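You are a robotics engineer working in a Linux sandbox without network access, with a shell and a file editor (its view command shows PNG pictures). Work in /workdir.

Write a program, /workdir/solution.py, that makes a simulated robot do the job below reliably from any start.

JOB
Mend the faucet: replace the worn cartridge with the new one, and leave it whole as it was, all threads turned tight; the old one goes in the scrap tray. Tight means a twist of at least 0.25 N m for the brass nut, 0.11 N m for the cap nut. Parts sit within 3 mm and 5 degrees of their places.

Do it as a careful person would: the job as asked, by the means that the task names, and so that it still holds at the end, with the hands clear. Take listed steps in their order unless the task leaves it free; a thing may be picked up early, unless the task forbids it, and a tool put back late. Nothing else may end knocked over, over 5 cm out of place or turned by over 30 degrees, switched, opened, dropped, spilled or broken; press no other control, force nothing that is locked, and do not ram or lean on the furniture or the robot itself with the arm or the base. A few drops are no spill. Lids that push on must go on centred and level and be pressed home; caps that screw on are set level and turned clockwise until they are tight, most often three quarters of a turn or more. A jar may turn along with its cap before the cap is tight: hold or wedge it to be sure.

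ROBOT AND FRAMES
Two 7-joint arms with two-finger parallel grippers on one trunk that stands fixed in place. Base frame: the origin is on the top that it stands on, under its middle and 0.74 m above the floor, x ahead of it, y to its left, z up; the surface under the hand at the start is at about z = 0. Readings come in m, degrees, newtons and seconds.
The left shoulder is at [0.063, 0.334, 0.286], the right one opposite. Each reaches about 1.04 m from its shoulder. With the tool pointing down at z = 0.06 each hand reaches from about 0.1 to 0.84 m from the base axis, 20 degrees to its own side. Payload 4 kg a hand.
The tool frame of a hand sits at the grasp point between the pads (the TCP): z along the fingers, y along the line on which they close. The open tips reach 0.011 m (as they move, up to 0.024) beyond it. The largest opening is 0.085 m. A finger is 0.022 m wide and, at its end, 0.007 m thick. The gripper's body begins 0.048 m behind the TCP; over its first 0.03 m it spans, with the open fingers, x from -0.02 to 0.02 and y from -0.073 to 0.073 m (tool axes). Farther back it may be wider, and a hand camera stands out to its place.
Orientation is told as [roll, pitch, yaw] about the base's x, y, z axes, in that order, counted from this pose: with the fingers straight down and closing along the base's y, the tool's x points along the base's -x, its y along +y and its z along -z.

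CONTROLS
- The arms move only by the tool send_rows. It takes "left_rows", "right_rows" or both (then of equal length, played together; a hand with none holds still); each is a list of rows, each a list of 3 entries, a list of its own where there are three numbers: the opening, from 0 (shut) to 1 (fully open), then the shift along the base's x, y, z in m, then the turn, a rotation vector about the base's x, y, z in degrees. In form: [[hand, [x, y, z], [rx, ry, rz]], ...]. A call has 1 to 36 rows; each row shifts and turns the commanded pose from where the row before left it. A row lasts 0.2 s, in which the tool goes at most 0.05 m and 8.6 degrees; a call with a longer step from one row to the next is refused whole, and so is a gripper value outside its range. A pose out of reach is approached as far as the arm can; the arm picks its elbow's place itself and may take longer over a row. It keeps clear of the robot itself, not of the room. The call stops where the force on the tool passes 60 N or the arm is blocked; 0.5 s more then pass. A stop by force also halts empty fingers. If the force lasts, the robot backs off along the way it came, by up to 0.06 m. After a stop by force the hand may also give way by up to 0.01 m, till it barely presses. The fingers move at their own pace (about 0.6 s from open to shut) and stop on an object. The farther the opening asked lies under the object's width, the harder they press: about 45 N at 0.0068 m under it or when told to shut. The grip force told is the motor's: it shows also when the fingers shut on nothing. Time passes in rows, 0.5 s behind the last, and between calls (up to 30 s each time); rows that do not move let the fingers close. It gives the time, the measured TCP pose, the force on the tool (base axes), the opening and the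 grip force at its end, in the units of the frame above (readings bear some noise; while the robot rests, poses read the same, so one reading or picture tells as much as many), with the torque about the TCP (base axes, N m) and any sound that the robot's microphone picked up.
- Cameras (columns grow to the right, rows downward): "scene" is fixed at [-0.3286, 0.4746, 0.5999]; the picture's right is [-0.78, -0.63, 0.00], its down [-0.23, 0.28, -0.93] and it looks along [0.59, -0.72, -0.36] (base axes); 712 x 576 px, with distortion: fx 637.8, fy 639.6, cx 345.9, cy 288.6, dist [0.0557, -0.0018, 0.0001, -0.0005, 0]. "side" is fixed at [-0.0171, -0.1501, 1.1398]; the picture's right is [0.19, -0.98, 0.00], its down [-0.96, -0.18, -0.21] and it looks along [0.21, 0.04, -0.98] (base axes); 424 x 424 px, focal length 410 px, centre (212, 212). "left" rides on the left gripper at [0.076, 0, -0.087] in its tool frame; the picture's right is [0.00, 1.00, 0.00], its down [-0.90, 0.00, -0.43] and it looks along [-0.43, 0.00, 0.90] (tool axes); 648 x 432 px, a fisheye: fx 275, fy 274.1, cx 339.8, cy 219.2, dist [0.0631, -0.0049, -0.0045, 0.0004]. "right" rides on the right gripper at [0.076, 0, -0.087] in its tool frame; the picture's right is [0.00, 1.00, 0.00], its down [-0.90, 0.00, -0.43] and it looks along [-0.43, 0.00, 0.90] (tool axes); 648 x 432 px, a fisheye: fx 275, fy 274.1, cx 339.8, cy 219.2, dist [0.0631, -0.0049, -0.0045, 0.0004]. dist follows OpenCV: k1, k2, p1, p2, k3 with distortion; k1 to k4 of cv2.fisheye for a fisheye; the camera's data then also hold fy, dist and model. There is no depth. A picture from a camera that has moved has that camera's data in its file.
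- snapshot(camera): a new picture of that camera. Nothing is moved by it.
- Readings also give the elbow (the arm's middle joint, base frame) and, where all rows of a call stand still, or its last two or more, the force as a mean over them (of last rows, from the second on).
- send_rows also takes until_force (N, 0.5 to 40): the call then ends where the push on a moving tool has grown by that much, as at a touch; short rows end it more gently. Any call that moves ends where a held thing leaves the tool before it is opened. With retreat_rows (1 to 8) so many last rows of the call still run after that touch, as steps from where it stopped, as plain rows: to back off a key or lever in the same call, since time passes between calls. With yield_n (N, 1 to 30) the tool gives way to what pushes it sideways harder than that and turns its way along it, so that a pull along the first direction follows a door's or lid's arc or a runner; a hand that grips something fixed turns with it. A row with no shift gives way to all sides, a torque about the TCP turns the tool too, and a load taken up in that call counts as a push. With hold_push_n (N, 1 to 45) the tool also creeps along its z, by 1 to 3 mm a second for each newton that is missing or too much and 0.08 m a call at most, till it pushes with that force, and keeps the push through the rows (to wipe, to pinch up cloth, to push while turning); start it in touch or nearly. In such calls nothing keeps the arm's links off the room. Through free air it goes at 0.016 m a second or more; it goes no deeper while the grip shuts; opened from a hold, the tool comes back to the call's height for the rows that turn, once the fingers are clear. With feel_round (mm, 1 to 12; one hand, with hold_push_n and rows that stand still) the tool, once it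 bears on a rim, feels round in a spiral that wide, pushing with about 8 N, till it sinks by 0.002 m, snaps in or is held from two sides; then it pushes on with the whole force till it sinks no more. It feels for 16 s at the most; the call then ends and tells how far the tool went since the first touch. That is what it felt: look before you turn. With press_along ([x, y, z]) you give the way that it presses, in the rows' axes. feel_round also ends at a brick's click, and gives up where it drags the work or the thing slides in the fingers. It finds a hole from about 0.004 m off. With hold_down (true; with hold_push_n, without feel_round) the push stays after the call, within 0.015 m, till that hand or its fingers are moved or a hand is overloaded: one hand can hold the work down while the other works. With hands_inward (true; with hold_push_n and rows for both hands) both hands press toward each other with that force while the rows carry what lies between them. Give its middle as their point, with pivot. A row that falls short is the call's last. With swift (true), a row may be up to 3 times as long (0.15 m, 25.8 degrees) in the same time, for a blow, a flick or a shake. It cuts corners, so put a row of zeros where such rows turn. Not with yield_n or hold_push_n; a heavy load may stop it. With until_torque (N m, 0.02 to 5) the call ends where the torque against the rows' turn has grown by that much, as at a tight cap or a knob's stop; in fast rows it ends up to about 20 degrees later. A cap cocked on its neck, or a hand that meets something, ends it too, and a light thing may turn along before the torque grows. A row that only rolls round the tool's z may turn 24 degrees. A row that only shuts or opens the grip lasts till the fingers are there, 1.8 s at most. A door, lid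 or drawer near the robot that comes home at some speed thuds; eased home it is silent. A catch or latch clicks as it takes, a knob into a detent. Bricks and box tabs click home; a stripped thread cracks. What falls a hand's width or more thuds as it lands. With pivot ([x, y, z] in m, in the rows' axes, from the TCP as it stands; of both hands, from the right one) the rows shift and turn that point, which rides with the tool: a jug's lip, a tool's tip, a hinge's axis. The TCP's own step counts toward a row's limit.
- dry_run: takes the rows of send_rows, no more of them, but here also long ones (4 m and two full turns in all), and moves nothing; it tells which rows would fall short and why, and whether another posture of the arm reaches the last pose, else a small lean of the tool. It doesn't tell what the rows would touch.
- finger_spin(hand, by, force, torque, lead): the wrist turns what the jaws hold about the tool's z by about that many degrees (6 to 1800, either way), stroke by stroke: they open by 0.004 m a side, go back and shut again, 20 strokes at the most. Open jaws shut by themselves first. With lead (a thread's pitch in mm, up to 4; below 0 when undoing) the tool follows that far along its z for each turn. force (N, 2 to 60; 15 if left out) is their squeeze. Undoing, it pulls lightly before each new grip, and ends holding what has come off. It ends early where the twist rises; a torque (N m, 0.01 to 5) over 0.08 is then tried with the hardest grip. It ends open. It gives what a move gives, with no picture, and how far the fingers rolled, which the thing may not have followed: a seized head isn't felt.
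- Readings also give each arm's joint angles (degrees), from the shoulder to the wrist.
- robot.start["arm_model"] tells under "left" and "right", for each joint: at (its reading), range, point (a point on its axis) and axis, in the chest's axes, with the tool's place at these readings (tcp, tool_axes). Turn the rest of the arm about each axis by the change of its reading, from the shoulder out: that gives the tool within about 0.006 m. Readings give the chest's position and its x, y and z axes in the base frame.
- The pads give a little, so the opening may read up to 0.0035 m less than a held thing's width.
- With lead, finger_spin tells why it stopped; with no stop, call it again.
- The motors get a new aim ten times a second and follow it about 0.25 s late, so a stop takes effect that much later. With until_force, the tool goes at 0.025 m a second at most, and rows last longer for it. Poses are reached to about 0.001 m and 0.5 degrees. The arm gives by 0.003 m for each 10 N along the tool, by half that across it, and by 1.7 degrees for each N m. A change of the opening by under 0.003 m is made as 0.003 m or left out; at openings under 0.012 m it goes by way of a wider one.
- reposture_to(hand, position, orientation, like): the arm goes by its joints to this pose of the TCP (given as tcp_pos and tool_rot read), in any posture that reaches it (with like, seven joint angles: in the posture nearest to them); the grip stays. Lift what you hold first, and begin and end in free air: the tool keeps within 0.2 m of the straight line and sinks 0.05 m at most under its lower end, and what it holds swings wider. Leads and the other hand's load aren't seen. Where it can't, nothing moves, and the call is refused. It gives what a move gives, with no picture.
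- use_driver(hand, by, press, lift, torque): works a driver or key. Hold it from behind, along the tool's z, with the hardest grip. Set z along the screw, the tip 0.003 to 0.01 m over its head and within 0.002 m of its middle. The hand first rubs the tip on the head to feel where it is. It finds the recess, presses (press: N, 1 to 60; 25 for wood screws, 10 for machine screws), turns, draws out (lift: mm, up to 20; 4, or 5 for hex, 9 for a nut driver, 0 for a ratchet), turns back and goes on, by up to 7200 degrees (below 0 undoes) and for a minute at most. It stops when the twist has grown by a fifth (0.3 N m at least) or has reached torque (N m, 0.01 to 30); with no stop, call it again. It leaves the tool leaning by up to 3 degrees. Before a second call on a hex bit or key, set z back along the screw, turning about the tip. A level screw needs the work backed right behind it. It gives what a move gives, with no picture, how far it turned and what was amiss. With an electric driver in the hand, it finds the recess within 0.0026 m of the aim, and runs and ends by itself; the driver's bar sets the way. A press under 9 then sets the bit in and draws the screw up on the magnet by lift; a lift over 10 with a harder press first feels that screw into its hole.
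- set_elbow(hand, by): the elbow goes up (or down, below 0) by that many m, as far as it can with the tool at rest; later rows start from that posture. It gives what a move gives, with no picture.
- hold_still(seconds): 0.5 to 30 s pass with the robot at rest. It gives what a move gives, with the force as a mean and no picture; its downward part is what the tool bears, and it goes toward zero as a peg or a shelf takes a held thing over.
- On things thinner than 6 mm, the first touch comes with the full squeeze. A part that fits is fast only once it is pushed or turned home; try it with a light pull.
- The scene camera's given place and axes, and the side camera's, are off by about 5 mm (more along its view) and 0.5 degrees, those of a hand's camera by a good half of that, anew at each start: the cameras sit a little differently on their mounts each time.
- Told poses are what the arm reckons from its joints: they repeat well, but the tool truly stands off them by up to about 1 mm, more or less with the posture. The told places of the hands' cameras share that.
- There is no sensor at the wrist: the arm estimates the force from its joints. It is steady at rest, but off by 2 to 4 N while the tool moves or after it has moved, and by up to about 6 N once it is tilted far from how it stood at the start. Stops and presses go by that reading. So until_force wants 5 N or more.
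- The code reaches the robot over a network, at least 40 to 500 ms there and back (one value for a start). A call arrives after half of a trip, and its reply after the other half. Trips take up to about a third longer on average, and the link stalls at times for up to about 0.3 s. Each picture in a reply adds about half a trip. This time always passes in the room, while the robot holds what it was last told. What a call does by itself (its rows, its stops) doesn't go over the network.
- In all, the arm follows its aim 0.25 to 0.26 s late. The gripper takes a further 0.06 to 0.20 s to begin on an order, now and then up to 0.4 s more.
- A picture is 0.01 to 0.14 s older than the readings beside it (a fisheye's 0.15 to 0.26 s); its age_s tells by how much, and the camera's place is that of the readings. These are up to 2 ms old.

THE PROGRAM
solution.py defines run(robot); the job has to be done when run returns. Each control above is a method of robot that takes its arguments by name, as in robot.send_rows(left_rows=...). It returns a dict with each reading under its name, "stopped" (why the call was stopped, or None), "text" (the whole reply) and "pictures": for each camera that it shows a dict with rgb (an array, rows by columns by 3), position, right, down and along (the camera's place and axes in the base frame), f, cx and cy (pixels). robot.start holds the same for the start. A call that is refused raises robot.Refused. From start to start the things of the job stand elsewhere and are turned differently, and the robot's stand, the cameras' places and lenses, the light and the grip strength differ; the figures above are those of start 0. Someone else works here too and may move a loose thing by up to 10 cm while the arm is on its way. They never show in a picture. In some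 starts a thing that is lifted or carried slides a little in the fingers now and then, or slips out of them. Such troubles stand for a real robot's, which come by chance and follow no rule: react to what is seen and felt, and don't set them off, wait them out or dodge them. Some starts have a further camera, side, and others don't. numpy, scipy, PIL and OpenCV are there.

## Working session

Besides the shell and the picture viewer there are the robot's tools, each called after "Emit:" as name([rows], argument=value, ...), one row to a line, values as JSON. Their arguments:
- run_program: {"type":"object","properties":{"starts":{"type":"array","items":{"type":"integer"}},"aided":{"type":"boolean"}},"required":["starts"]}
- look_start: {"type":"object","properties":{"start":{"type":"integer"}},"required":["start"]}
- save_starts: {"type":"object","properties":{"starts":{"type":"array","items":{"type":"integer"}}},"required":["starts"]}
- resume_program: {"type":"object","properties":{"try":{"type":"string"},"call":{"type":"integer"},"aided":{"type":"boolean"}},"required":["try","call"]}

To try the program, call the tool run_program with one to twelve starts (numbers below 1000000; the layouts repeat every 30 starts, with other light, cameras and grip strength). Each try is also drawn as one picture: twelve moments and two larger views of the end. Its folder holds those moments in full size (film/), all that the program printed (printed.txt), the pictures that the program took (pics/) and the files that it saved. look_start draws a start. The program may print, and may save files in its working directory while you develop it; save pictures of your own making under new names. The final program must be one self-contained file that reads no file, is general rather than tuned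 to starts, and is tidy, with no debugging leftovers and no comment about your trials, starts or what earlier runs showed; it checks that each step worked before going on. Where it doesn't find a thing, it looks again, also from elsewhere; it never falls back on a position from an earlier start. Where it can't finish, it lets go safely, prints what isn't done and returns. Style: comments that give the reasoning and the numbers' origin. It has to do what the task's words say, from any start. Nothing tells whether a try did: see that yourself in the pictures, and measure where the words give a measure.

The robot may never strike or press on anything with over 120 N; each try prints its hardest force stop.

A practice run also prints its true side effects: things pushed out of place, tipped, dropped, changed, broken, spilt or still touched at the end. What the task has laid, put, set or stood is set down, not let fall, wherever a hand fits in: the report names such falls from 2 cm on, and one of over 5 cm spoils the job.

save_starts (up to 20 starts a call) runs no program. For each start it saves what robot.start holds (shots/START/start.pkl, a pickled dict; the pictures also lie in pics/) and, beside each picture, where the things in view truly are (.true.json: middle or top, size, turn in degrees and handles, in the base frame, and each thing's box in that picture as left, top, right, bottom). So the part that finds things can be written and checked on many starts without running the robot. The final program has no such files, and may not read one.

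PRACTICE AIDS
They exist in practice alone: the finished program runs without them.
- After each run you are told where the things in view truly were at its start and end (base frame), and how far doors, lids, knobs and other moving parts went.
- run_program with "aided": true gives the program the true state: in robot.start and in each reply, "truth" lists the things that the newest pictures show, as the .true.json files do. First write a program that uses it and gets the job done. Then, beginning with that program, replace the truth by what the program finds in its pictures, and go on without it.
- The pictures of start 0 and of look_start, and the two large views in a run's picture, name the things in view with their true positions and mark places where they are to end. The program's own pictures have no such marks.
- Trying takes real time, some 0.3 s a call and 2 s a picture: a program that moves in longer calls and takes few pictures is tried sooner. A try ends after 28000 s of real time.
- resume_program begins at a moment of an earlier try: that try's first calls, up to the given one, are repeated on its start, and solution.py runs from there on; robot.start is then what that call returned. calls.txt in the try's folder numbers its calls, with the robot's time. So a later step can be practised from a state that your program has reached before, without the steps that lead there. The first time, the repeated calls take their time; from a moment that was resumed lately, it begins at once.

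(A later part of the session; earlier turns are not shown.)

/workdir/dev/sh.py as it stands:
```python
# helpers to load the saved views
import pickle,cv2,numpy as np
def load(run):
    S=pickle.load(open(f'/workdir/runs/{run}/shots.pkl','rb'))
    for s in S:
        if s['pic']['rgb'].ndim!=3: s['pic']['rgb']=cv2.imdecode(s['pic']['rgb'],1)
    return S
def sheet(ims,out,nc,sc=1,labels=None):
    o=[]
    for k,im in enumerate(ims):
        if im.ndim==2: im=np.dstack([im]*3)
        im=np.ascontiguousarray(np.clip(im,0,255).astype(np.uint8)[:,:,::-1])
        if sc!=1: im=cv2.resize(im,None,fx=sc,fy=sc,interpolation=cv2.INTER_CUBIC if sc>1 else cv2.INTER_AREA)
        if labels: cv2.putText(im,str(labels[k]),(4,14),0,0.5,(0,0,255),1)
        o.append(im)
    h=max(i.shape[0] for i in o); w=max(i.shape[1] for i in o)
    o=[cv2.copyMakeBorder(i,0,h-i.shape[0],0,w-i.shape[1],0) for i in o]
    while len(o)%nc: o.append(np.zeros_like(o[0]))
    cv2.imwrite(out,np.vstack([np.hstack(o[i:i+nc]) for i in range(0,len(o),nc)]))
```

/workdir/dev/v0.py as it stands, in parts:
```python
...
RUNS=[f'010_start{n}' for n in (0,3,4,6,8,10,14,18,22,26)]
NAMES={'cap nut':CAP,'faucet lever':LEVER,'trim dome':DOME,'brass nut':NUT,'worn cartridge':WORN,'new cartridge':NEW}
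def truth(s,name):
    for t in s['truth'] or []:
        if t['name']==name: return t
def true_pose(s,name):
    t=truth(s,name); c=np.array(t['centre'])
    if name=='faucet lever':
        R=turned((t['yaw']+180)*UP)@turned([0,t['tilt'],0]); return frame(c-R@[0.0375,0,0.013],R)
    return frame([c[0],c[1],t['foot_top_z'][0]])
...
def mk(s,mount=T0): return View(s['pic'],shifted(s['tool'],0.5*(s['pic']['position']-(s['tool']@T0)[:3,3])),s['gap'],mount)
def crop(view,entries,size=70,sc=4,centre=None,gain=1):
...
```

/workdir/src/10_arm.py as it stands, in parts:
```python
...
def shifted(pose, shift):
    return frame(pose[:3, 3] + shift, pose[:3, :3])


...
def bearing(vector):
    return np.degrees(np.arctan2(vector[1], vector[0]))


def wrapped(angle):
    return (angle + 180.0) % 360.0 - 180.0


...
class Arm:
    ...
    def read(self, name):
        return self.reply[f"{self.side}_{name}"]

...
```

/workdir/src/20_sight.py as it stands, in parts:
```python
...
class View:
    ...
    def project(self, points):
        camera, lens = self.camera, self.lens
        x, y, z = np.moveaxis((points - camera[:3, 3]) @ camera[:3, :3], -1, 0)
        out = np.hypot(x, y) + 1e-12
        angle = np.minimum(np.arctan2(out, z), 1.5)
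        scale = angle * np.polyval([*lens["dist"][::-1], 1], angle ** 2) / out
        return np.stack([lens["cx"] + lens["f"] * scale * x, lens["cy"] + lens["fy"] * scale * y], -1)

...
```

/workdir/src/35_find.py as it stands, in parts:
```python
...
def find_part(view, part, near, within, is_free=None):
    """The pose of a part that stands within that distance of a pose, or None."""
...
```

```bash
cd /workdir; cat dev/job0.py; cat dev/v0.py; cat dev/t_map.py
```

```text
import pickle, time, traceback
class Part:
    def __init__(s,name,width,height,low,pinch,home,pitch=0):
        s.name,s.width,s.height,s.low,s.pinch,s.home,s.pitch=name,width,height,low,pinch,home,pitch
    def grasp(s,yaw,tilt=0):
        R=tool_pose([0,0,0],yaw,tilt)[:3,:3]
        t=np.radians(tilt)
        d=(s.pinch-s.low-0.011*abs(np.sin(t)))/np.cos(t)
        return frame(s.pinch*UP-R[:,2]*(tip_reach(s.width)-d),R)
CAP=Part('cap nut',0.027,0.015,0.002,0.008,0.189,0.001)
LEVER=Part('faucet lever',0.040,0.026,0.003,0.013,0.163)
DOME=Part('trim dome',0.055,0.032,0.004,0.012,0.129)
NUT=Part('brass nut',0.047,0.018,0.002,0.009,0.130,0.0015)
OLD=Part('worn cartridge',0.025,0.1,0.048,0.056,0.098)
NEW=Part('new cartridge',0.025,0.1,0.048,0.056,0.098)
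TRAVEL=0.245
def hand_balls(gap):
    tip=tip_reach(gap); balls=[]
    for side in (-1,1):
        balls+=[(0,side*(gap/2+0.002),tip-0.009,0.011),(0,side*(gap/2+0.010),tip-0.035,0.017),(0,side*(0.036+gap/5),-0.045,0.022),(0.055,side*0.03,-0.155,0.022)]
    balls+=[(0,0,-0.085,0.042),(0,0,-0.13,0.046),(0,0,-0.19,0.05),(0,0,-0.25,0.05),(0.083,0,-0.102,0.026),(0.055,0,-0.11,0.02),(-0.035,0,-0.115,0.025)]
    return np.array(balls)
def block(xy,top,radius=0,half=(0,0),yaw=0): return (xy[0],xy[1],np.radians(yaw),half[0],half[1],radius,top)
def clearance(balls,blocks):
    x,y,yaw,hx,hy,rad,top=np.array(blocks).T[:,:,None]
    dx,dy=balls[:,0]-x,balls[:,1]-y
    u=np.maximum(np.abs(dx*np.cos(yaw)+dy*np.sin(yaw))-hx,0); v=np.maximum(np.abs(dy*np.cos(yaw)-dx*np.sin(yaw))-hy,0)
    return (np.hypot(np.maximum(np.hypot(u,v)-rad,0),np.maximum(balls[:,2]-top,0))-balls[:,3]).min()
class Job:
    def __init__(s,robot):
        s.robot=robot; s.arm=Arm(robot,'right'); s.other=Arm(robot,'left'); s.T={}; s.shots=[]; s.where={}; s.rng=np.random.default_rng(int(abs(robot.start['right_tcp_pos'][0])*1e4))
        s.tr(robot.start)
        for a in (s.arm,s.other):
            s.shots.append(dict(tag='start',side=a.side,pic=s.pack(robot.start['pictures'][a.side]),tool=a.pose,gap=a.read('opening'),truth=robot.start.get('truth')))
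    def pack(s,p): return dict(p,rgb=cv2.imencode('.png',p['rgb'])[1])
    def tr(s,r):
        for t in r.get('truth') or []: s.T[t['name']]=t
    def snap(s,tag,arm=None,part=None):
        a=arm or s.arm
        r=s.robot.snapshot(camera=a.side); s.tr(r)
        s.shots.append(dict(tag=tag,side=a.side,pic=s.pack(r['pictures'][a.side]),tool=a.pose,gap=a.read('opening'),truth=r.get('truth'),part=part and part.name))
        t=[x for x in r.get('truth') or [] if part and x['name']==part.name]
        print('  snap',len(s.shots)-1,tag,part and part.name,*([t[0]['centre'],t[0]['yaw'],t[0]['tilt'],t[0]['foot_top_z']] if t else []))
    def pose_of(s,part):
        t=s.T[part.name]; c=np.array(t['centre']); R=np.eye(3)
        if part is LEVER:
            R=turned((t['yaw']+180)*UP)@turned([0,t['tilt'],0])
            return frame(c-R@[0.0375,0,0.013],R)
        if t['tilt']>5: raise Trouble('tilted '+part.name)
        return frame([c[0],c[1],0],R)
    def blocks(s,skip=()):
        B=[block(s.arm.shoulder,0.34,0.05),block(s.other.shoulder,1,0.06),block((-0.01,0),1,0.045,(0.055,0))]
        d=turned(s.yaw*UP)[:2,0]
        B+=[block(s.axis+0.04*d,0.03,0,(0.1,0.06),s.yaw)]
        if 'faucet' not in skip: B+=[block(s.axis,s.top,0.029),block(s.axis+0.075*d,0.13,0.014,(0.075,0),s.yaw)]
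        for n,t in s.T.items():
            if n in skip or n=='scrap' or t['foot_top_z'][0]>0.05: continue
            h=np.array(t['size'][:2])/2
            if n in ('leaflet','supply hose carton','scrap tray','faucet lever'): B.append(block(t['centre'],t['foot_top_z'][1],0,h,t['yaw']))
            else: B.append(block(t['centre'],t['foot_top_z'][1],h[0]))
        return B
    def best(s,poses,gap,skip=(),load=None):
        B=s.blocks(skip); balls=hand_balls(gap)
        if load is not None: balls=np.vstack([balls,load])
        out=[]
        for p in poses:
            if s.arm.joints_for(p) is None or s.arm.joints_for(at_height(p,TRAVEL)) is None or abs(s.arm.roll_of(p))>150: continue
            c=clearance(np.c_[placed(p,balls[:,:3]),balls[:,3]],B)
            out.append((min(c,0.025)-0.0004*angle_between(p[:3,2],-UP)-0.00002*abs(s.arm.roll_of(p)-s.arm.roll_of(s.arm.aim)),c,p))
        if not out: raise Trouble('no pose')
        _,c,p=max(out,key=lambda o:o[0]); print('  best clear %.3f tilt %.0f roll %.0f'%(c,angle_between(p[:3,2],-UP),s.arm.roll_of(p)),np.round(s.arm.joints_for(p)))
        return p
    def survey(s):
        a=s.arm
        s.other.unfold(s.other.rolled([0.30,0.50,0.42],0)); s.snap('survey',s.other)
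        ys=[-0.42,-0.12,0.18]
        if a.pose[1,3]>-0.12: ys=ys[::-1]
        for k,y in enumerate(ys):
            p=tool_pose([0.37,y,0.38],180)
            a.unfold(p) if k==0 else a.move(p)
            s.snap('survey')
        c=s.T['cap nut']; s.axis=np.array(c['centre'][:2]); s.yaw=c['yaw']+180; s.top=0.204
        g=s.axis+s.rng.normal(0,0.002,2)
        a.move(a.rolled([*g,0.33],-120)); s.snap('cal')
        for r in (-135,-45,45,135):
            a.move(a.rolled([*g,0.235],r)); s.snap('cal')
        a.move(a.rolled([*g,0.33],60)); s.snap('cal')
    def home(s,part): return frame([*s.axis,part.home],turned(s.yaw*UP))
    def take_off(s,part):
        a=s.arm; H=s.home(part)
        if part.pitch: g=a.rolled(placed(H,part.grasp(0)[:3,3]),-143)
        elif part is LEVER: g=H@part.grasp(180)
        else: g=a.rolled(placed(H,part.grasp(0)[:3,3]),0)
        a.move(at_height(a.aim,TRAVEL),at_height(g,TRAVEL),gap=min(WIDEST,part.width+0.02)); s.snap('on',part=part)
        a.move(g,step=0.02,gap=part.width+0.014)
        if not a.grip(part.width): raise Trouble('no grip')
        if part.pitch:
            for k in range(6):
                a.twist(286,s.axis,part.pitch*286/360)
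                if k>=3:
                    z=a.pose[2,3]
                    for j in range(2):
                        a.nudge(0.003)
                        if a.pose[2,3]>z+0.002: break
                    if a.pose[2,3]>z+0.002: break
                    a.nudge(-0.006)
                a.set_gap(part.width+0.012); a.twist(-286,s.axis); a.grip(part.width)
        a.move(shifted(a.aim,0.02*UP),step=0.004)
        a.move(at_height(a.aim,TRAVEL),step=0.02); s.snap('lifted',part=part)
        s.top={CAP:0.198,LEVER:0.198,DOME:0.198,NUT:0.198,OLD:0.142}[part]
        return np.linalg.inv(part.grasp(180 if part is LEVER else 0))
    def spot(s,part):
        B=s.blocks((part.name,)); out=[]
        for x in np.arange(0.1,0.6,0.01):
            for y in np.arange(-0.6,0.32,0.01):
                r=np.hypot(*([x,y]-s.arm.shoulder[:2])); d=np.hypot(*([x,y]-s.axis))
                if not 0.31<r<0.62 or d>0.4: continue
                low=clearance(np.array([[x,y,0,0]]),B); tall=clearance(np.array([[x,y,0,0]]),[b for b in B if b[-1]>0.04])
                out.append((min(tall,0.14)+1.5*min(low,0.08)-0.15*d,x,y))
        return np.array(max(out)[1:])
    def put_down(s,part,held,xy=None,z=0):
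        a=s.arm
        skip=(part.name,) if xy is None else (part.name,'scrap tray')
        if xy is None: xy=s.spot(part)
        load=None
        if part is LEVER: load=np.c_[placed(held,[[x,0,0.013] for x in (0.04,0.065,0.09)]),[0.014]*3]
        g=s.best([frame([*xy,z],turned(y*UP))@np.linalg.inv(held) for y in range(0,360,10)],part.width+0.016,skip,load)
        a.move(at_height(g,TRAVEL),shifted(g,0.012*UP)); s.snap('low',part=part)
        print('  touched',a.lower(g[2,3]-0.004),round(a.pose[2,3]-g[2,3],4))
        a.set_gap(part.width+0.016)
        a.move(shifted(g,(part.height-part.low+0.015)*UP),step=0.02); s.snap('parked',part=part)
        a.move(at_height(g,TRAVEL))
    def pick_up(s,part):
        a=s.arm; gap=min(WIDEST,part.width+0.022)
        for tries in range(4):
            P=s.pose_of(part)
            cands=[P@part.grasp(y,t) for y in ((0,180) if part is LEVER else range(0,360,10)) for t in (range(-32,33,8) if part is NEW else (0,))]
            g=s.best(cands,gap,(part.name,))
            a.move(at_height(a.aim,TRAVEL),at_height(g,TRAVEL),gap=gap); s.snap('high',part=part)
            if np.abs(s.pose_of(part)-P).max()>0.0025: print('  MOVED'); continue
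            a.move(shifted(g,(part.height-part.low+0.015)*UP)); s.snap('near',part=part)
            if np.abs(s.pose_of(part)-P).max()>0.0025: print('  MOVED'); continue
            a.move(g,step=0.02)
            if not a.grip(part.width): print('  NOGRIP'); a.set_gap(gap); continue
            held=np.linalg.inv(a.pose)@P
            held[1,3]=0
            a.move(shifted(g,0.03*UP),step=0.02); s.snap('held',part=part)
            a.move(at_height(g,TRAVEL))
            return held
        raise Trouble('cannot pick')
    def press(s,part,gap):
        a=s.arm; z=part.home+part.height+0.0015+tip_reach(gap)
        a.set_gap(part.width+0.014); a.move(at_height(a.aim,z+0.008),step=0.02); s.snap('unpressed',part=part); a.set_gap(gap)
        a.lower(z-0.004)
        for k in range(8):
            a.nudge(-0.003 if a.push<40 else -0.002)
            if any('snap' in x for x in a.sounds) or a.push>48: break
        print('  press',a.push,a.sounds)
    def put_on(s,part,held):
        a=s.arm; H=s.home(part); inv=np.linalg.inv(held)
        if part is LEVER: g=H@inv
        elif part.pitch: g=H@inv; g=spun(g,143-a.roll_of(g),s.axis)
        else: g=s.best([spun(H@inv,y,s.axis) for y in range(0,360,10)],part.width+0.016,('faucet',part.name))
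        a.move(at_height(g,TRAVEL)); s.snap('over',part=part)
        a.sounds=[]
        a.move(shifted(g,((0.2 if part is not NEW else 0.145)+0.004-part.home)*UP),step=0.02)
        if part is NUT or part is DOME: a.move(shifted(g,0.035*UP),step=0.01)
        t=a.lower(g[2,3]-0.004); print('  touched',t,round(a.pose[2,3]-g[2,3],4))
        if part.pitch:
            a.nudge(-0.001)
            for k in range(3):
                a.twist(-286,s.axis,-part.pitch*286/360); a.set_gap(part.width+0.012)
                if k==0: a.aim=a.aim; 
                a.twist(286,s.axis); a.grip(part.width)
            a.twist(-182,s.axis,-part.pitch*0.5)
            for k in range(10):
                a.twist(-10,s.axis); s.tr(a.reply); print('  tight',1050+10*k,a.read('torque')[2],a.read('opening'),a.read('grasp_force'),s.T[part.name]['yaw'],a.sounds)
            a.set_gap(part.width+0.012); print('  open',a.read('torque')[2])
        elif part is DOME: s.press(part,0.028)
        elif part is LEVER: s.press(part,0.018)
        else: a.set_gap(part.width+0.016)
        a.move(at_height(a.aim,TRAVEL),step=0.03); s.snap('done',part=part)
        s.top=0.198
    def work(s):
        s.survey()
        for part in (CAP,LEVER,DOME,NUT):
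            print('OFF',part.name); s.put_down(part,s.take_off(part))
        print('OFF old'); held=s.take_off(OLD)
        t=np.array(s.T['scrap tray']['centre'][:2]); out=t-s.arm.shoulder[:2]; r=np.hypot(*out)
        if r<0.232: t=t+out/r*(0.232-r)
        s.put_down(OLD,held,t,0.004)
        for part in (NEW,NUT,DOME,LEVER,CAP):
            print('ON',part.name); s.put_on(part,s.pick_up(part))
_n=Arm._note
def _note(s,r):
    h=s.side; e=(np.array(r[h+'_tcp_pos'])-s.aim[:3,3])*1000
    print('    t',r['t'],h[0],r[h+'_tcp_pos'],'e',np.round(e,1).tolist(),r[h+'_tool_rot'],'F',r[h+'_wrist_force'],'Tz',r[h+'_torque'][2],'op',r[h+'_opening'],'g',r[h+'_grasp_force'],'j',np.round(r[h+'_joint angles']).astype(int).tolist(),r['stopped'] or '',*[l for l in r['text'].splitlines() if 'heard' in l or 'short' in l])
    return _n(s,r)
Arm._note=_note
def run(robot):
    j=Job(robot); t0=time.time()
    try: j.work(); print('END ok')
    except Exception as e:
        print('END fail',repr(e)); traceback.print_exc()
        try:
            j.arm.holding=None; j.snap('fail'); robot.hold_still(seconds=2)
            j.arm.move(at_height(j.arm.aim,0.33)); j.snap('fail')
            for y in (-0.35,-0.1,0.15): j.arm.move(tool_pose([0.35,y,0.33],180)); j.snap('fail')
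            for t in j.T.values(): print(t)
        except Exception as e: print(repr(e))
    pickle.dump(j.shots,open('shots.pkl','wb')); print('wall',time.time()-t0)
import sys,time,glob; sys.path.insert(0,'/workdir/dev')
from sh import *
for f in sorted(glob.glob('/workdir/src/[0-3]*.py')): exec(compile(open(f).read(),f,'exec'))
np.set_printoptions(precision=2,suppress=True,linewidth=170)
RUNS=[f'010_start{n}' for n in (0,3,4,6,8,10,14,18,22,26)]
NAMES={'cap nut':CAP,'faucet lever':LEVER,'trim dome':DOME,'brass nut':NUT,'worn cartridge':WORN,'new cartridge':NEW}
def truth(s,name):
    for t in s['truth'] or []:
        if t['name']==name: return t
def true_pose(s,name):
    t=truth(s,name); c=np.array(t['centre'])
    if name=='faucet lever':
        R=turned((t['yaw']+180)*UP)@turned([0,t['tilt'],0]); return frame(c-R@[0.0375,0,0.013],R)
    return frame([c[0],c[1],t['foot_top_z'][0]])
T0=frame([0.0763,0,-0.0871],Rotation.from_euler('xyz',[-25.5,0,90],degrees=True).as_matrix())
def mk(s,mount=T0): return View(s['pic'],shifted(s['tool'],0.5*(s['pic']['position']-(s['tool']@T0)[:3,3])),s['gap'],mount)
def crop(view,entries,size=70,sc=4,centre=None,gain=1):
    pts=[view.project(placed(pose,shape.edges(view,pose)[0])) for shape,pose in entries]
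    c=np.round(np.vstack(pts).mean(0) if centre is None else centre).astype(int)
    M=np.array([[sc,0,(size-c[0])*sc],[0,sc,(size-c[1])*sc]],float)
    im=np.clip(cv2.warpAffine(view.rgb,M,(2*size*sc,2*size*sc),flags=cv2.INTER_CUBIC)*gain,0,255).astype(np.uint8)
    for P in pts:
        for p in P: cv2.circle(im,tuple(np.round((M@[*p,1])*8).astype(int)),6,(255,0,255),-1,cv2.LINE_AA,3)
    return im
exec(open('/workdir/dev/v0.py').read())
CELL=0.005
BENCH=grid((0.45,0.65),CELL)+[0.35,-0.1,0]
def table_colour(view):
    P=BENCH[::2,::2].reshape(-1,3); P=P[view.shows(P)]
    uv=view.project(P); c=view.colours(uv)
    near=np.hypot(*(P[:,:2]-view.camera[:2,3]).T)<max(0.25,view.camera[2,3])
    plain=sampled(rough(view),uv)<0.02
    return np.median(c[plain&near],0)
def rough(view):
    g=cv2.GaussianBlur(np.log(view.rgb.mean(-1)+10),(0,0),1.2)
    return np.hypot(*np.gradient(g))
def bare(view):
    t=table_colour(view)
    rel=np.log((cv2.GaussianBlur(view.rgb,(0,0),1.2)+10)/(t+10))
    ok=(np.ptp(rel,axis=-1)<0.09)&(rel.mean(-1)>-0.55)&(rel.mean(-1)<0.35)&(rough(view)<0.022)
    core=cv2.erode(ok.astype(np.uint8),cv2.getStructuringElement(cv2.MORPH_ELLIPSE,(7,7)))
    n,lab,st,_=cv2.connectedComponentsWithStats(core)
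    big=(st[:,4]>2500); big[0]=False
    return cv2.dilate(big[lab].astype(np.uint8),cv2.getStructuringElement(cv2.MORPH_ELLIPSE,(7,7))).astype(np.float32)
if __name__=='__main__':
  ims=[];ms=[]
  for run in RUNS:
    S=load(run); seen=free=0
    for i in range(3,12):
        v=mk(S[i],np.zeros(6)); b=bare(v); sh=v.shows(BENCH)
        seen=seen+sh; free=free+(sampled(b,v.project(BENCH))>0.5)*sh
        if run in ('010_start4','010_start0') and i in (3,4,7,9): ms.append(v.rgb*(1-b[...,None]*[0.3,0,0.3]))
    im=np.dstack([np.where(free>=2,200,np.where(free==1,120,0)),np.where(free>=2,200,0),np.where(seen==0,100,np.where(free>=2,200,0))]).astype(np.uint8)
    im=cv2.resize(im,None,fx=2,fy=2,interpolation=0)
    D={t['name']:t for s in S[:12] for t in s['truth'] or [] if 'centre' in t}
    for t in D.values():
        h=np.array(t['size'][:2])/2; c=np.array([[-1,-1],[1,-1],[1,1],[-1,1]])*h@turned(t['yaw']*UP)[:2,:2].T+t['centre'][:2]
        cv2.polylines(im,[np.round((c-BENCH[0,0,:2])/CELL*2).astype(np.int32)],True,(0,255,0))
    ims.append(im)
  sheet(ims,'tmp/a.png',5); sheet(ms,'tmp/b.png',4,0.7)
```

```bash
cd /workdir; cat dev/sh.py; cat dev/t_survey.py; cat dev/short.sh; cat dev/fake.py; cat dev/e8.py; ls runs; head -c 2500 runs/010_start0/printed.txt
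```

```text
# helpers to load the saved views
import pickle,cv2,numpy as np
def load(run):
    S=pickle.load(open(f'/workdir/runs/{run}/shots.pkl','rb'))
    for s in S:
        if s['pic']['rgb'].ndim!=3: s['pic']['rgb']=cv2.imdecode(s['pic']['rgb'],1)
    return S
def sheet(ims,out,nc,sc=1,labels=None):
    o=[]
    for k,im in enumerate(ims):
        if im.ndim==2: im=np.dstack([im]*3)
        im=np.ascontiguousarray(np.clip(im,0,255).astype(np.uint8)[:,:,::-1])
        if sc!=1: im=cv2.resize(im,None,fx=sc,fy=sc,interpolation=cv2.INTER_CUBIC if sc>1 else cv2.INTER_AREA)
        if labels: cv2.putText(im,str(labels[k]),(4,14),0,0.5,(0,0,255),1)
        o.append(im)
    h=max(i.shape[0] for i in o); w=max(i.shape[1] for i in o)
    o=[cv2.copyMakeBorder(i,0,h-i.shape[0],0,w-i.shape[1],0) for i in o]
    while len(o)%nc: o.append(np.zeros_like(o[0]))
    cv2.imwrite(out,np.vstack([np.hstack(o[i:i+nc]) for i in range(0,len(o),nc)]))
exec(open('/workdir/dev/v0.py').read())
PK=[]; _p=peak
def peak(s,p):
    r=_p(s,p); PK.append(r); return r
def top():
    b=max(PK,key=lambda r:r[0]); o=[r[0] for r in PK if np.linalg.norm(r[1]-b[1])>0.03]; PK.clear(); return '%.2f/%.2f'%(b[0],max(o+[0]))
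out={}
for run in RUNS+['010_start1','010_start20']:
    S=load(run); D={t['name']:t for s in S[:12] for t in s['truth'] or []}; mount=T0.copy(); t0=time.time()
    V=[mk(s,mount) for s in (S[3:6] if len(S)>12 else S[-3:])]
    def err(p,n): return None if p is None else '%.0f'%(1000*np.hypot(*(p[:2,3]-D[n]['centre'][:2])))
    f=find_faucet(V); print(run[9:],'faucet',err(f,'cap nut'),top(),end=' ')
    t=find_tray(V); print('tray',err(t,'scrap tray'),t is not None and round((bearing(t[:,0])-D['scrap tray']['yaw']+90)%180-90),top(),end=' ')
    b=find_blue(V); print('blue',err(b,'new cartridge'),top(),end=' ')
    if len(S)>12:
        C=[mk(s,mount) for s in S[6:12]]; f=calibrate(C,f); print('cal',(f[:2,3]-D['cap nut']['centre'][:2])*1000,(mount-T0)[:3,3]*1000,end=' '); out[run]=(mount,f)
        t=find_tray(V+C); print('tray',err(t,'scrap tray'),top(),end=' '); b=find_blue(V+C); print('blue',err(b,'new cartridge'),top(),end=' ')
    print(round(time.time()-t0,1))
pickle.dump(out,open('/workdir/tmp/cal.pkl','wb'))
# compact view of a log: short.sh RUN 'sed range'
f=runs/$1/log.txt; [ -f $f ] || f=runs/$1/printed.txt
sed -n "$2p" $f | sed 's/stopped in row [0-9]* ([a-z]* hand): //; s/; the commanded.*//; s/the force on the tool changed by as much as was asked/TOUCH/; s/, /,/g; s/^ *t //' | cut -c1-${3:-190}
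# kinematic stand-in for the robot: catches coding slips before a real try
import pickle,sys,json,glob,numpy as np
from scipy.spatial.transform import Rotation as Rot
class Fake:
    class Refused(Exception): pass
    def __init__(s,n):
        s.start=pickle.load(open(f'/workdir/shots/{n}/start.pkl','rb')); T={}
        for f in glob.glob(f'/workdir/shots/{n}/pics/*.true.json'):
            d=json.load(open(f)); d=d['things'] if isinstance(d,dict) else d
            for t in d: T[t['name']]=t
        s.start['truth']=list(T.values()); s.r=dict(s.start); s.r['stopped']=None; s.r['text']=''; s.calls=0
    def send_rows(s,until_force=None,**k):
        for key,rows in k.items():
            h=key[:-5]; assert 1<=len(rows)<=36
            p=np.array(s.r[h+'_tcp_pos']); R=Rot.from_euler('xyz',s.r[h+'_tool_rot'],degrees=True)
            for o,d,rv in rows:
                assert np.linalg.norm(d)<=0.05 and (np.linalg.norm(rv)<=8.6 or (np.hypot(*rv[:2])<.3 and abs(rv[2])<=24))
                p=p+d; R=Rot.from_rotvec(rv,degrees=True)*R
            w=o*0.085
            if w<s.r[h+'_opening']-0.02 : w+=0.014
            elif w<s.r[h+'_opening'] and abs(w+0.014-s.r[h+'_opening'])<1e-6: w+=0.014
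            s.r=dict(s.r,**{h+'_tcp_pos':np.round(p,4).tolist(),h+'_tool_rot':np.round(R.as_euler('xyz',degrees=True),1).tolist(),h+'_opening':w},t=round(s.r['t']+0.2*len(rows)+0.7,1))
        return s.r
    def reposture_to(s,hand,position,orientation,like):
        s.r=dict(s.r,**{hand+'_tcp_pos':position,hand+'_tool_rot':orientation}); return s.r
    def snapshot(s,camera): return s.r
    def hold_still(s,seconds): return s.r

LOG=open('log.txt','w')
def log(*a): print(*a,file=LOG,flush=True)
_n=Arm._note
def _note(s,r):
    h=s.side; e=(np.array(r[h+'_tcp_pos'])-s.aim[:3,3])*1000
    log('t',r['t'],r[h+'_tcp_pos'],'e',np.round(e,1).tolist(),r[h+'_tool_rot'],'F',r[h+'_wrist_force'],'Tz',r[h+'_torque'][2],'op',r[h+'_opening'],'g',r[h+'_grasp_force'],'j',np.round(r[h+'_joint angles']).astype(int).tolist(),r['stopped'] or '',*[l for l in r['text'].splitlines() if 'heard' in l or 'short' in l])
    return _n(s,r)
Arm._note=_note
def run(robot):
    a=Arm(robot,'right'); o=Arm(robot,'left')
    o.unfold(o.rolled([0.30,0.50,0.42],0))
    a.unfold(tool_pose([0.33,-0.12,0.34],180)); r=robot.snapshot(camera='right'); log(list(r.keys())); log(r['right_tcp_pos'] if 'right_tcp_pos' in r else None)
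    T={t['name']:t for t in robot.start['truth']+r['truth']}
    ax=np.array(T['trim dome']['centre'][:2]); k=int(abs(robot.start['right_tcp_pos'][0])*1e4)%4
    a.move(a.rolled([*ax,0.3],0),a.rolled([*ax,0.245],0))
    for amp in (75,90,105):
        log('AMP',amp)
        for r in (amp,-amp,amp,-amp): a.move(a.rolled([*ax,0.245],r))
    a.move(a.rolled([*ax,0.245],0))
    log('ELBOW'); r=robot.set_elbow(hand='right',by=0.3); a._note(r); log(r['text'][:700])
    a.move(a.rolled([*ax,0.245],-85),gap=0.04)
    g=a.rolled([*ax,0.191+tip_reach(0.027)],-85); a.move(g,step=0.02); a.grip(0.027)
    for n in range(7):
        a.twist(170,ax,0.00047)
        if n<6: a.set_gap(0.039); a.twist(-170,ax); a.grip(0.027)
    a.move(shifted(a.aim,0.02*UP),step=0.004)
    for off in ([0.0015,0],[0,0.0025],[-0.002,-0.002],[0,0]):
        log('OFFSET',off)
        a.move(shifted(a.rolled([*ax,g[2,3]+0.018],85),[*off,0]),step=0.01)
        t=a.lower(g[2,3]-0.002); log('touch at',a.pose[2,3]-g[2,3])
        if any(off):
            r=robot.send_rows(right_rows=[[a.gap/WIDEST,[0,0,0],[0,0,0]]]*2,hold_push_n=10,feel_round=4); a._note(r); log(r['text'][-600:])
            a.aim=a.pose; log('felt to',np.round((a.pose-g)[:3,3]*1000,1))
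            a.move(shifted(a.aim,0.012*UP),step=0.004)
    a.nudge(-0.001)
    for n in range(6):
        a.twist(-170,ax,-0.00047); a.set_gap(0.039); a.twist(170,ax); a.grip(0.027)
    for n in range(10):
        a.twist(-15,ax); log('   at',1020+15*n+15,[t['yaw'] for t in a.reply['truth'] if t['name']=='cap nut'])
    a.set_gap(0.039); a.move(shifted(a.aim,0.03*UP))
    print('done')
003_start7
004_start7
005_start7
006_start7
007_start7
008_start7
009_start2
009_start7
010_start0
010_start1
010_start10
010_start14
010_start18
010_start20
010_start22
010_start26
010_start3
010_start4
010_start6
010_start8
011_start1
011_start22
011_start4
011_start6
    t 7.8 l [0.3002, 0.5001, 0.4198] e [0.2, 0.1, -0.2] [0.2, 0.1, -144.6] F [0.8, -0.5, 0.2] Tz -0.05 op 0.0852 g 0.0 j [-32, -3, 3, 89, 0, 94, 0] 
  snap 2 survey None
    t 16.6 r [0.3701, -0.4199, 0.3805] e [0.1, 0.1, 0.5] [0.1, -0.2, 179.8] F [-0.1, 0.5, 0.3] Tz 0.06 op 0.0852 g 0.0 j [-17, 1, -1, 92, 0, 87, 16] 
  snap 3 survey None
    t 19.1 r [0.3693, -0.1195, 0.3798] e [-0.7, 0.5, -0.2] [0.1, 0.0, -179.8] F [1.1, 0.8, -1.1] Tz -0.04 op 0.0852 g 0.0 j [16, 9, -22, 84, 4, 88, -38] 
  snap 4 survey None
    t 21.9 r [0.3701, 0.1801, 0.3795] e [0.1, 0.1, -0.5] [0.1, 0.0, -179.8] F [0.6, 1.0, 0.3] Tz -0.02 op 0.0852 g 0.1 j [55, 47, -20, 22, 15, 111, -62] 
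  snap 5 survey None
    t 25.1 r [0.2776, -0.2005, 0.3302] e [0.0, -0.1, 0.2] [0.1, 0.0, 90.9] F [1.8, 2.4, 0.7] Tz 0.04 op 0.0852 g 0.0 j [25, -7, -4, 109, -1, 78, -118] 
  snap 6 cal None
    t 26.7 r [0.2776, -0.2011, 0.2357] e [0.0, -0.7, 0.7] [0.0, -0.2, 75.8] F [0.4, 1.3, -1.3] Tz 0.04 op 0.0852 g 0.1 j [24, -2, -6, 123, 0, 59, -134] 
  snap 7 cal None
    t 29.2 r [0.2775, -0.2008, 0.2352] e [-0.1, -0.4, 0.2] [0.1, -0.1, 166.0] F [1.5, 2.0, -0.7] Tz -0.03 op 0.0852 g 0.0 j [26, -2, -5, 123, 0, 59, -44] 
  snap 8 cal None
    t 31.8 r [0.2777, -0.2006, 0.2347] e [0.1, -0.2, -0.3] [0.2, -0.1, -104.2] F [0.5, 2.0, -0.1] Tz 0.06 op 0.0852 g 0.1 j [27, -2, -3, 123, 0, 59, 45] 
  snap 9 cal None
    t 34.2 r [0.2782, -0.2007, 0.2349] e [0.6, -0.3, -0.1] [0.2, 0.0, -14.1] F [0.1, 1.0, -0.8] Tz -0.03 op 0.0852 g 0.2 j [82, -5, 48, 124, 4, 59, 130] 
  snap 10 cal None
    t 37.2 r [0.2777, -0.2006, 0.3307] e [0.1, -0.2, 0.7] [0.2, 0.1, -89.1] F [1.1, 1.9, 0.2] Tz -0.2 op 0.0852 g 0.1 j [71, -10, 33, 110, 6, 79, 52] 
  snap 11 cal None
OFF cap nut
    t 43.6 r [0.2755, -0.2006, 0.2451] e [0.5, -0.6, 0.1] [0.1, -0.2, 68.2] F [1.4, 1.4, 0.2] Tz -0.04 op 0.0472 g 0.1 j [55, -4, 23, 123, 2, 61, -145] 
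  snap 12 on cap nut [0.275, -0.2, 0.197] -90.0 0 [0.189, 0.204]
    t 44.9 r [0.2749, -0.2012, 0.2144] e [-0.1, -1.2, -0.2] [0.2, -0.2, 68.2] F [1.7, 0.9, 0.0] Tz 0.03 op 0.0412 g 0.1 j [54, -2, 23, 127, 0, 54, -143] 
    t 45.9 r [0.2744, -0.201, 0.2146] e [-0.6, -1.0, -0.0] [0.3, -0.2, 68.2] F [-0.2, 2.0, 0.8] Tz -0.01 op 0.0268 g 44.7 j [54, -2, 23, 127, 0, 55, -143] 
    t 51.3 r [0.2741, -0.2001, 0.2155] e [-0.9, -0.1, 0.1] [0.3, 0.0, -5.5] F [-1.6, 4.0, 0.3] Tz 0.05 op 0.0264 g 44.7 j [122, -18, 76, 128, 21, 58, 117] 
    t 52.7 r [0.2743, -0.2002, 0.2155] e [-0.7, -0.2, 0.1] [0.4, 0.0, -5.5] F [0.8, 
```

View /workdir/start0/pics/000_scene.png

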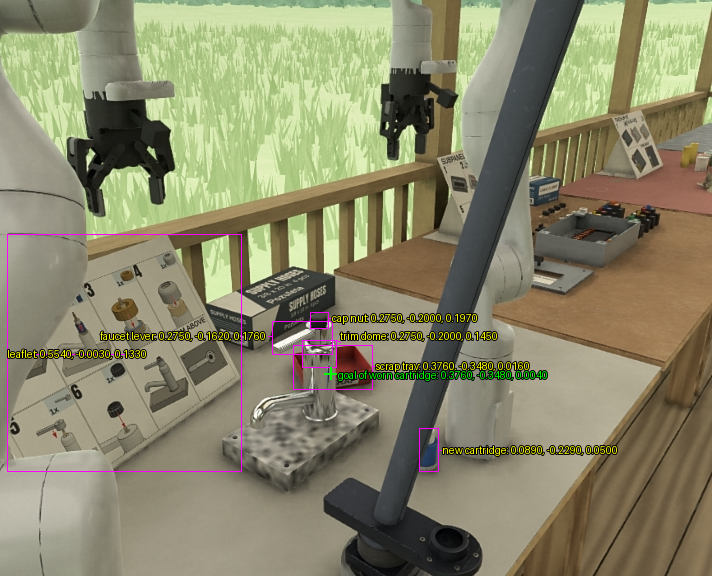

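```bash
cd /workdir; cat > dev/t_part.py <<'EOF'
exec(open('/workdir/dev/v0.py').read())
CAL=pickle.load(open('/workdir/tmp/cal.pkl','rb'))
rng=np.random.default_rng(0)
tags=sys.argv[1].split(','); within=float(sys.argv[2])
ims=[];labs=[]
for run in RUNS:
    S=load(run); mount,f=CAL[run]; line=[]
    for i,s in enumerate(S):
        if s['tag'] in tags and truth(s,s['part']):
            part=NAMES[s['part']]; v=mk(s,mount); P=true_pose(s,s['part'])
            near=shifted(P,[*rng.uniform(-0.7,0.7,2)*within,0]); t0=time.time()
            pose,share=find_part(v,part,near,within)
            e=None if pose is None else (pose-P)[:2,3]*1000
            txt='%s %s %.2f %s'%(s['part'][:3],s['tag'][0],share,'NONE' if e is None else '%.1f'%np.hypot(*e))
            if part is LEVER and pose is not None: txt+='/%.1f'%wrapped(bearing(pose[:,0])-bearing(P[:,0]))+('T' if pose[2,2]<0.99 else '')+('t' if P[2,2]<0.99 else '')
            line.append(txt)
            if e is None or np.hypot(*e)>2:
                ims.append(crop(v,[(part.shape,P if pose is None else pose)],50,3,centre=v.project(P[:3,3]))); labs.append(run[9:]+' '+txt)
    print(run[9:],' | '.join(line),round(time.time()-t0,2))
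if ims: sheet(ims[:24],'tmp/a.png',6,labels=labs)
EOF
python dev/t_part.py high 0.11; python dev/t_part.py near,parked 0.03
```

```text
0 new h 0.73 1.3 | bra h 0.74 1.2 0.17
3 new h 0.81 1.0 | bra h 0.72 0.2 | tri h 0.63 0.8 0.16
4 new h 0.56 1.1 | bra h 0.55 0.8 | tri h 0.48 1.0 0.18
6 new h 0.86 0.6 | bra h 0.71 0.7 | tri h 0.79 0.9 | fau h 0.75 1.4/-1.4 | cap h 0.72 1.4 0.16
8  0.32
10 new h 0.82 0.8 | bra h 0.75 0.3 | tri h 0.85 0.4 | fau h 0.64 0.8/-1.1 | cap h 0.67 0.4 0.17
14 new h 0.38 NONE | bra h 0.64 0.8 | tri h 0.72 1.3 | fau h 0.65 1.0/-1.6 | cap h 0.69 0.9 0.15
18 new h 0.34 NONE | bra h 0.75 0.9 0.16
22 new h 0.79 1.8 | bra h 0.71 0.8 | tri h 0.88 0.3 | fau h 0.68 0.9/-1.4 | fau h 0.70 1.6/0.4Tt | cap h 0.67 0.9 0.15
26 new h 0.31 NONE | bra h 0.64 1.1 | tri h 0.61 0.8 | fau h 0.66 1.4/1.2 | fau h 0.75 0.5/-0.5Tt 4.71
0 cap p 0.71 0.0 | fau p 0.70 0.2/0.6 | tri p 0.87 0.5 | bra p 0.75 1.2 | wor p 0.57 1.2 | new n 0.79 0.6 0.11
3 cap p 0.75 0.5 | fau p 0.65 1.1/-1.2 | tri p 0.90 0.3 | bra p 0.85 0.6 | wor p 0.66 1.1 | new n 0.82 1.0 | bra n 0.79 1.1 | tri n 0.95 0.1 0.1
4 cap p 0.70 1.5 | fau p 0.55 1.7/-0.5 | tri p 0.79 0.6 | bra p 0.72 1.7 | wor p 0.39 NONE | new n 0.69 0.9 | bra n 0.67 1.4 | tri n 0.72 0.9 0.11
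6 cap p 0.82 1.2 | fau p 0.78 0.8/0.7 | tri p 0.87 1.2 | bra p 0.87 1.0 | wor p 0.65 2.1 | new n 0.84 0.7 | bra n 0.80 0.9 | tri n 0.97 1.5 | fau n 0.72 1.1/0.6 | cap n 0.80 1.0 0.11
8 cap p 0.71 0.8 | fau p 0.70 1.3/-0.2 | tri p 0.92 0.4 0.11
10 cap p 0.77 0.4 | fau p 0.68 0.5/-0.2 | tri p 0.85 0.4 | bra p 0.78 0.2 | wor p 0.58 1.3 | new n 0.82 0.5 | bra n 0.87 0.4 | tri n 0.98 0.3 | fau n 0.71 0.5/0.7 | cap n 0.77 0.8 0.11
14 cap p 0.75 1.4 | fau p 0.73 0.7/0.5 | tri p 0.76 1.0 | bra p 0.83 0.1 | wor p 0.53 0.8 | new n 0.49 2.0 | bra n 0.70 0.9 | tri n 0.92 1.1 | fau n 0.63 1.0/1.2 | cap n 0.66 1.3 0.11
18 cap p 0.75 0.7 | fau p 0.69 0.8/-0.8 | tri p 0.86 0.5 | bra p 0.85 1.6 | wor p 0.24 NONE | new n 0.81 0.5 | bra n 0.67 8.4 0.12
22 cap p 0.74 0.9 | fau p 0.52 0.2/0.5 | tri p 0.80 0.5 | bra p 0.69 1.3 | wor p 0.74 2.3 | new n 0.74 1.4 | bra n 0.74 1.4 | tri n 0.92 0.2 | fau n 0.57 2.9/2.3Tt | fau n 0.73 0.9/1.5Tt | cap n 0.71 0.1 0.11
26 cap p 0.65 0.5 | fau p 0.61 1.7/-0.5 | tri p 0.82 0.3 | bra p 0.74 0.3 | wor p 0.43 0.7 | new n 0.74 0.7 | bra n 0.69 0.4 | tri n 0.85 0.2 | fau n 0.62 22.8/-1.5t | fau n 0.67 0.8/-0.8Tt 5.11
```

```bash
cd /workdir; cp tmp/a.png tmp/b.png; python dev/t_part.py high 0.11 >/dev/null; python - <<'EOF'
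import cv2,numpy as np
a=cv2.imread('/workdir/tmp/a.png'); b=cv2.imread('/workdir/tmp/b.png')
cv2.imwrite('/workdir/tmp/c.png',np.vstack([a,b]))
EOF
```

```text
(no output)
```

View /workdir/tmp/c.png

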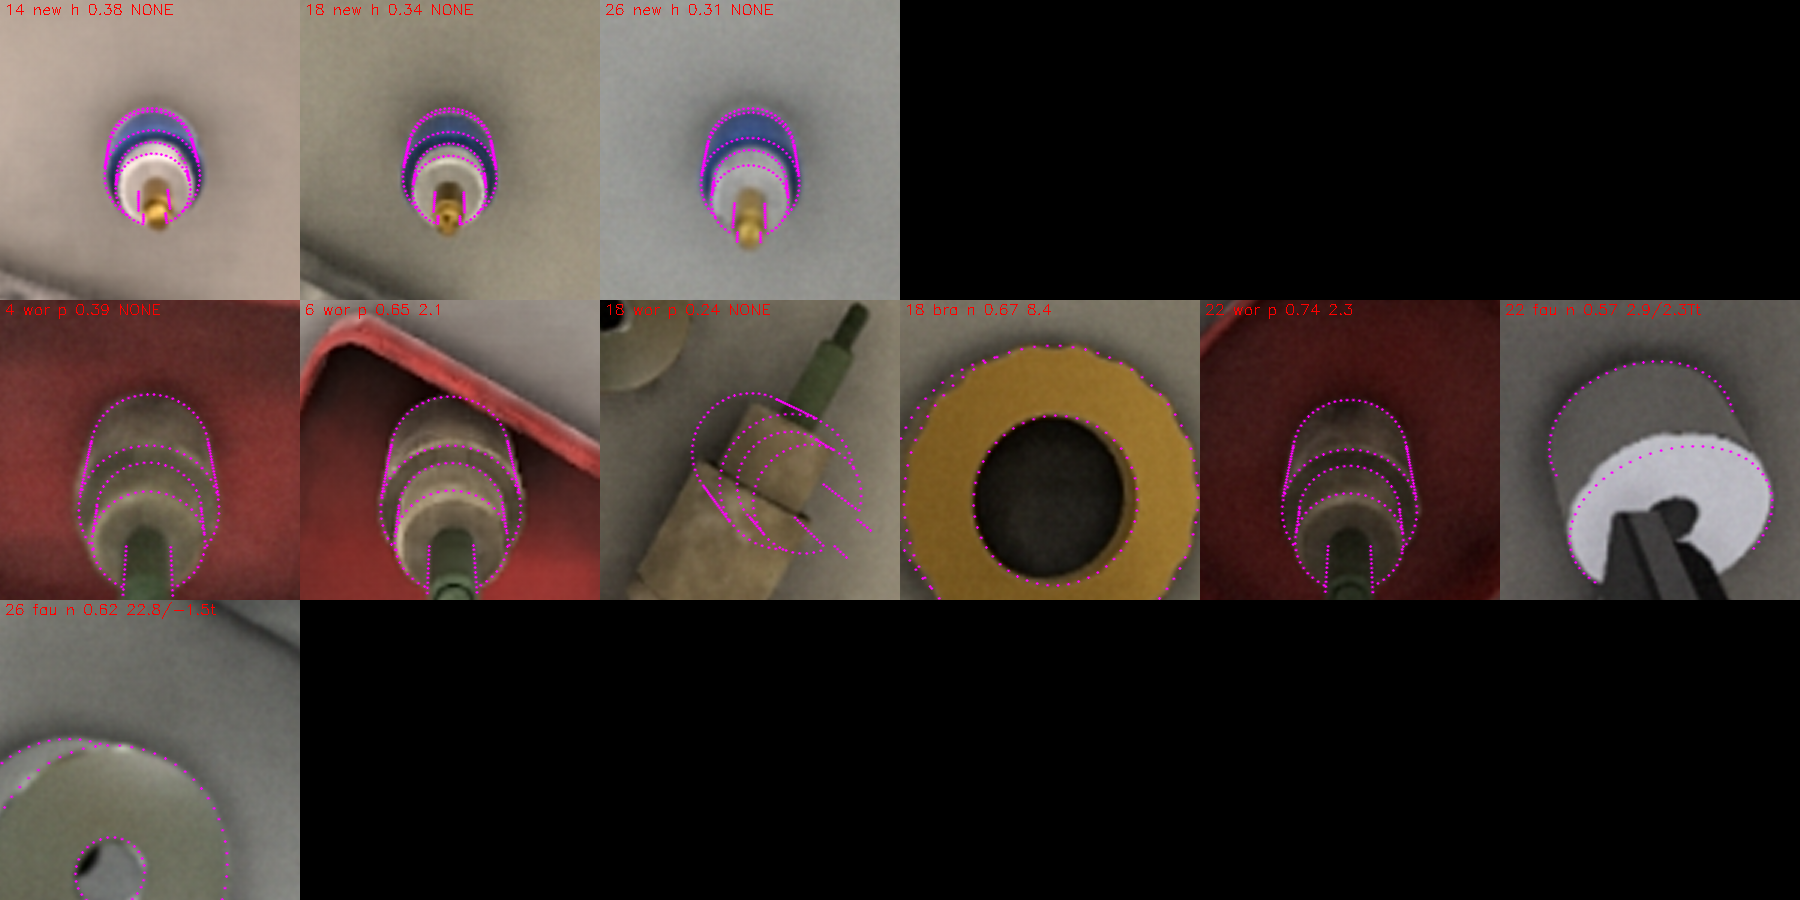

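```bash
cd /workdir; for r in runs/010_*; do echo "== $r $(grep -c snap $r/printed.txt) $(grep END $r/printed.txt | cut -c1-200)"; grep -E "MOVED|NOGRIP|left the tool" $r/printed.txt | cut -c1-260; done; ls runs/010_start0; cat runs/010_start8/*.txt | grep -v "^    t\|^ *[0-9]" | tail -25 | cut -c1-330
```

```text
== runs/010_start0 42 END fail Trouble('the right arm was stopped: the pose is out of reach')
    try: j.work(); print('END ok')
== runs/010_start1 6 END fail AttributeError("'NoneType' object has no attribute 'tolist'")
    try: j.work(); print('END ok')
== runs/010_start10 61 END ok
== runs/010_start14 61 END ok
== runs/010_start18 42 END fail Trouble('no pose')
    try: j.work(); print('END ok')
  MOVED
== runs/010_start20 6 END fail AttributeError("'NoneType' object has no attribute 'tolist'")
    try: j.work(); print('END ok')
== runs/010_start22 63 END ok
  MOVED
== runs/010_start26 63 END fail Trouble('the right arm was stopped: stopped in row 1 (right hand): the held thing left the tool; the commanded pose is now the measured one')
    try: j.work(); print('END ok')
  MOVED
    t 399.8 r [0.2737, -0.1998, 0.2207] e [-1.3, -0.2, -24.3] [0.0, 0.0, 89.9] F [0.4, -1.5, -0.7] Tz -0.11 op 0.0176 g 0.1 j [-66, -13, -82, 124, -15, 59, -98] stopped in row 1 (right hand): the held thing left the tool; the commanded pose is now the measured
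END fail Trouble('the right arm was stopped: stopped in row 1 (right hand): the held thing left the tool; the commanded pose is now the measured one')
<run_path>.Trouble: the right arm was stopped: stopped in row 1 (right hand): the held thing left the tool; the commanded pose is now the measured one
== runs/010_start3 52 END fail Trouble('the right arm was stopped: stopped in row 3 (right hand): the held thing left the tool; the commanded pose is now the measured one')
    try: j.work(); print('END ok')
    t 440.3 r [0.2235, -0.1515, 0.2282] e [-1.5, -0.6, -16.8] [-0.1, -0.4, 89.7] F [1.2, -0.5, -0.9] Tz -0.07 op 0.0276 g 0.0 j [36, -3, -11, 126, -1, 57, -136] stopped in row 3 (right hand): the held thing left the tool; the commanded pose is now the measured
END fail Trouble('the right arm was stopped: stopped in row 3 (right hand): the held thing left the tool; the commanded pose is now the measured one')
<run_path>.Trouble: the right arm was stopped: stopped in row 3 (right hand): the held thing left the tool; the commanded pose is now the measured one
== runs/010_start4 48 END fail Trouble('no pose')
    try: j.work(); print('END ok')
== runs/010_start6 61 END ok
== runs/010_start8 29 END fail Slipped('the part slipped out of the fingers')
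    try: j.work(); print('END ok')
    t 195.1 r [0.2745, -0.2506, 0.2456] e [-0.5, -0.6, 0.6] [0.3, -0.2, -16.7] F [-0.7, -1.8, 0.5] Tz 0.07 op 0.0332 g 0.1 j [-40, -10, -50, 124, -9, 63, 158] stopped in row 5 (right hand): the held thing left the tool; the commanded pose is now the measured o
calls.txt
film
film.png
pics
printed.txt
shots.pkl
solution.py
  File "solution.py", line 213, in move
    stopped = self._play(poses + [poses[-1]])  # a still row lets the arm settle
  File "solution.py", line 187, in _play
    stopped = self._note(reply)
  File "solution.py", line 447, in _note
    return _n(s,r)
  File "solution.py", line 171, in _note
    raise Slipped("the part slipped out of the fingers")
<run_path>.Slipped: the part slipped out of the fingers
  snap 25 fail None
  snap 26 fail None
  snap 27 fail None
  snap 28 fail None
  snap 29 fail None
{'name': 'new cartridge', 'centre': [0.404, -0.218, 0.05], 'size': [0.035, 0.035, 0.1], 'yaw': 168.0, 'tilt': 0, 'foot_top_z': [0.0, 0.1]}
{'name': 'trim dome', 'centre': [0.24, 0.05, 0.016], 'size': [0.055, 0.055, 0.032], 'yaw': -50.0, 'tilt': 0, 'foot_top_z': [0.0, 0.032]}
{'name': 'faucet lever', 'centre': [0.443, -0.441, 0.013], 'size': [0.115, 0.04, 0.026], 'yaw': -130.0, 'tilt': 0, 'foot_top_z': [0.0, 0.026]}
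{'name': 'cap nut', 'centre': [0.37, -0.39, 0.008], 'size': [0.027, 0.027, 0.015], 'yaw': -59.0, 'tilt': 0, 'foot_top_z': [0.0, 0.015]}
{'name': 'scrap', 'top': [0.296, -0.548, 0.004], 'size': [0.124, 0.104], 'yaw': -65.0}
{'name': 'leaflet', 'centre': [0.546, 0.057, 0.133], 'size': [0.42, 0.193, 0.265], 'yaw': -92.0, 'tilt': 0, 'foot_top_z': [0.0, 0.265]}
{'name': 'scrap tray', 'centre': [0.296, -0.548, 0.016], 'size': [0.13, 0.11, 0.032], 'yaw': -65.0, 'tilt': 0, 'foot_top_z': [0.0, 0.032]}
{'name': 'worn cartridge', 'centre': [0.275, -0.25, 0.148], 'size': [0.035, 0.035, 0.1], 'yaw': -91.0, 'tilt': 0, 'foot_top_z': [0.098, 0.198]}
{'name': 'supply hose carton', 'centre': [0.65, -0.52, 0.038], 'size': [0.3, 0.13, 0.075], 'yaw': -85.0, 'tilt': 0, 'foot_top_z': [0.0, 0.075]}
{'name': 'brass nut', 'centre': [0.275, -0.25, 0.143], 'size': [0.048, 0.048, 0.018], 'yaw': 30.0, 'tilt': 0, 'foot_top_z': [0.134, 0.152]}
wall 660.5168237686157
```

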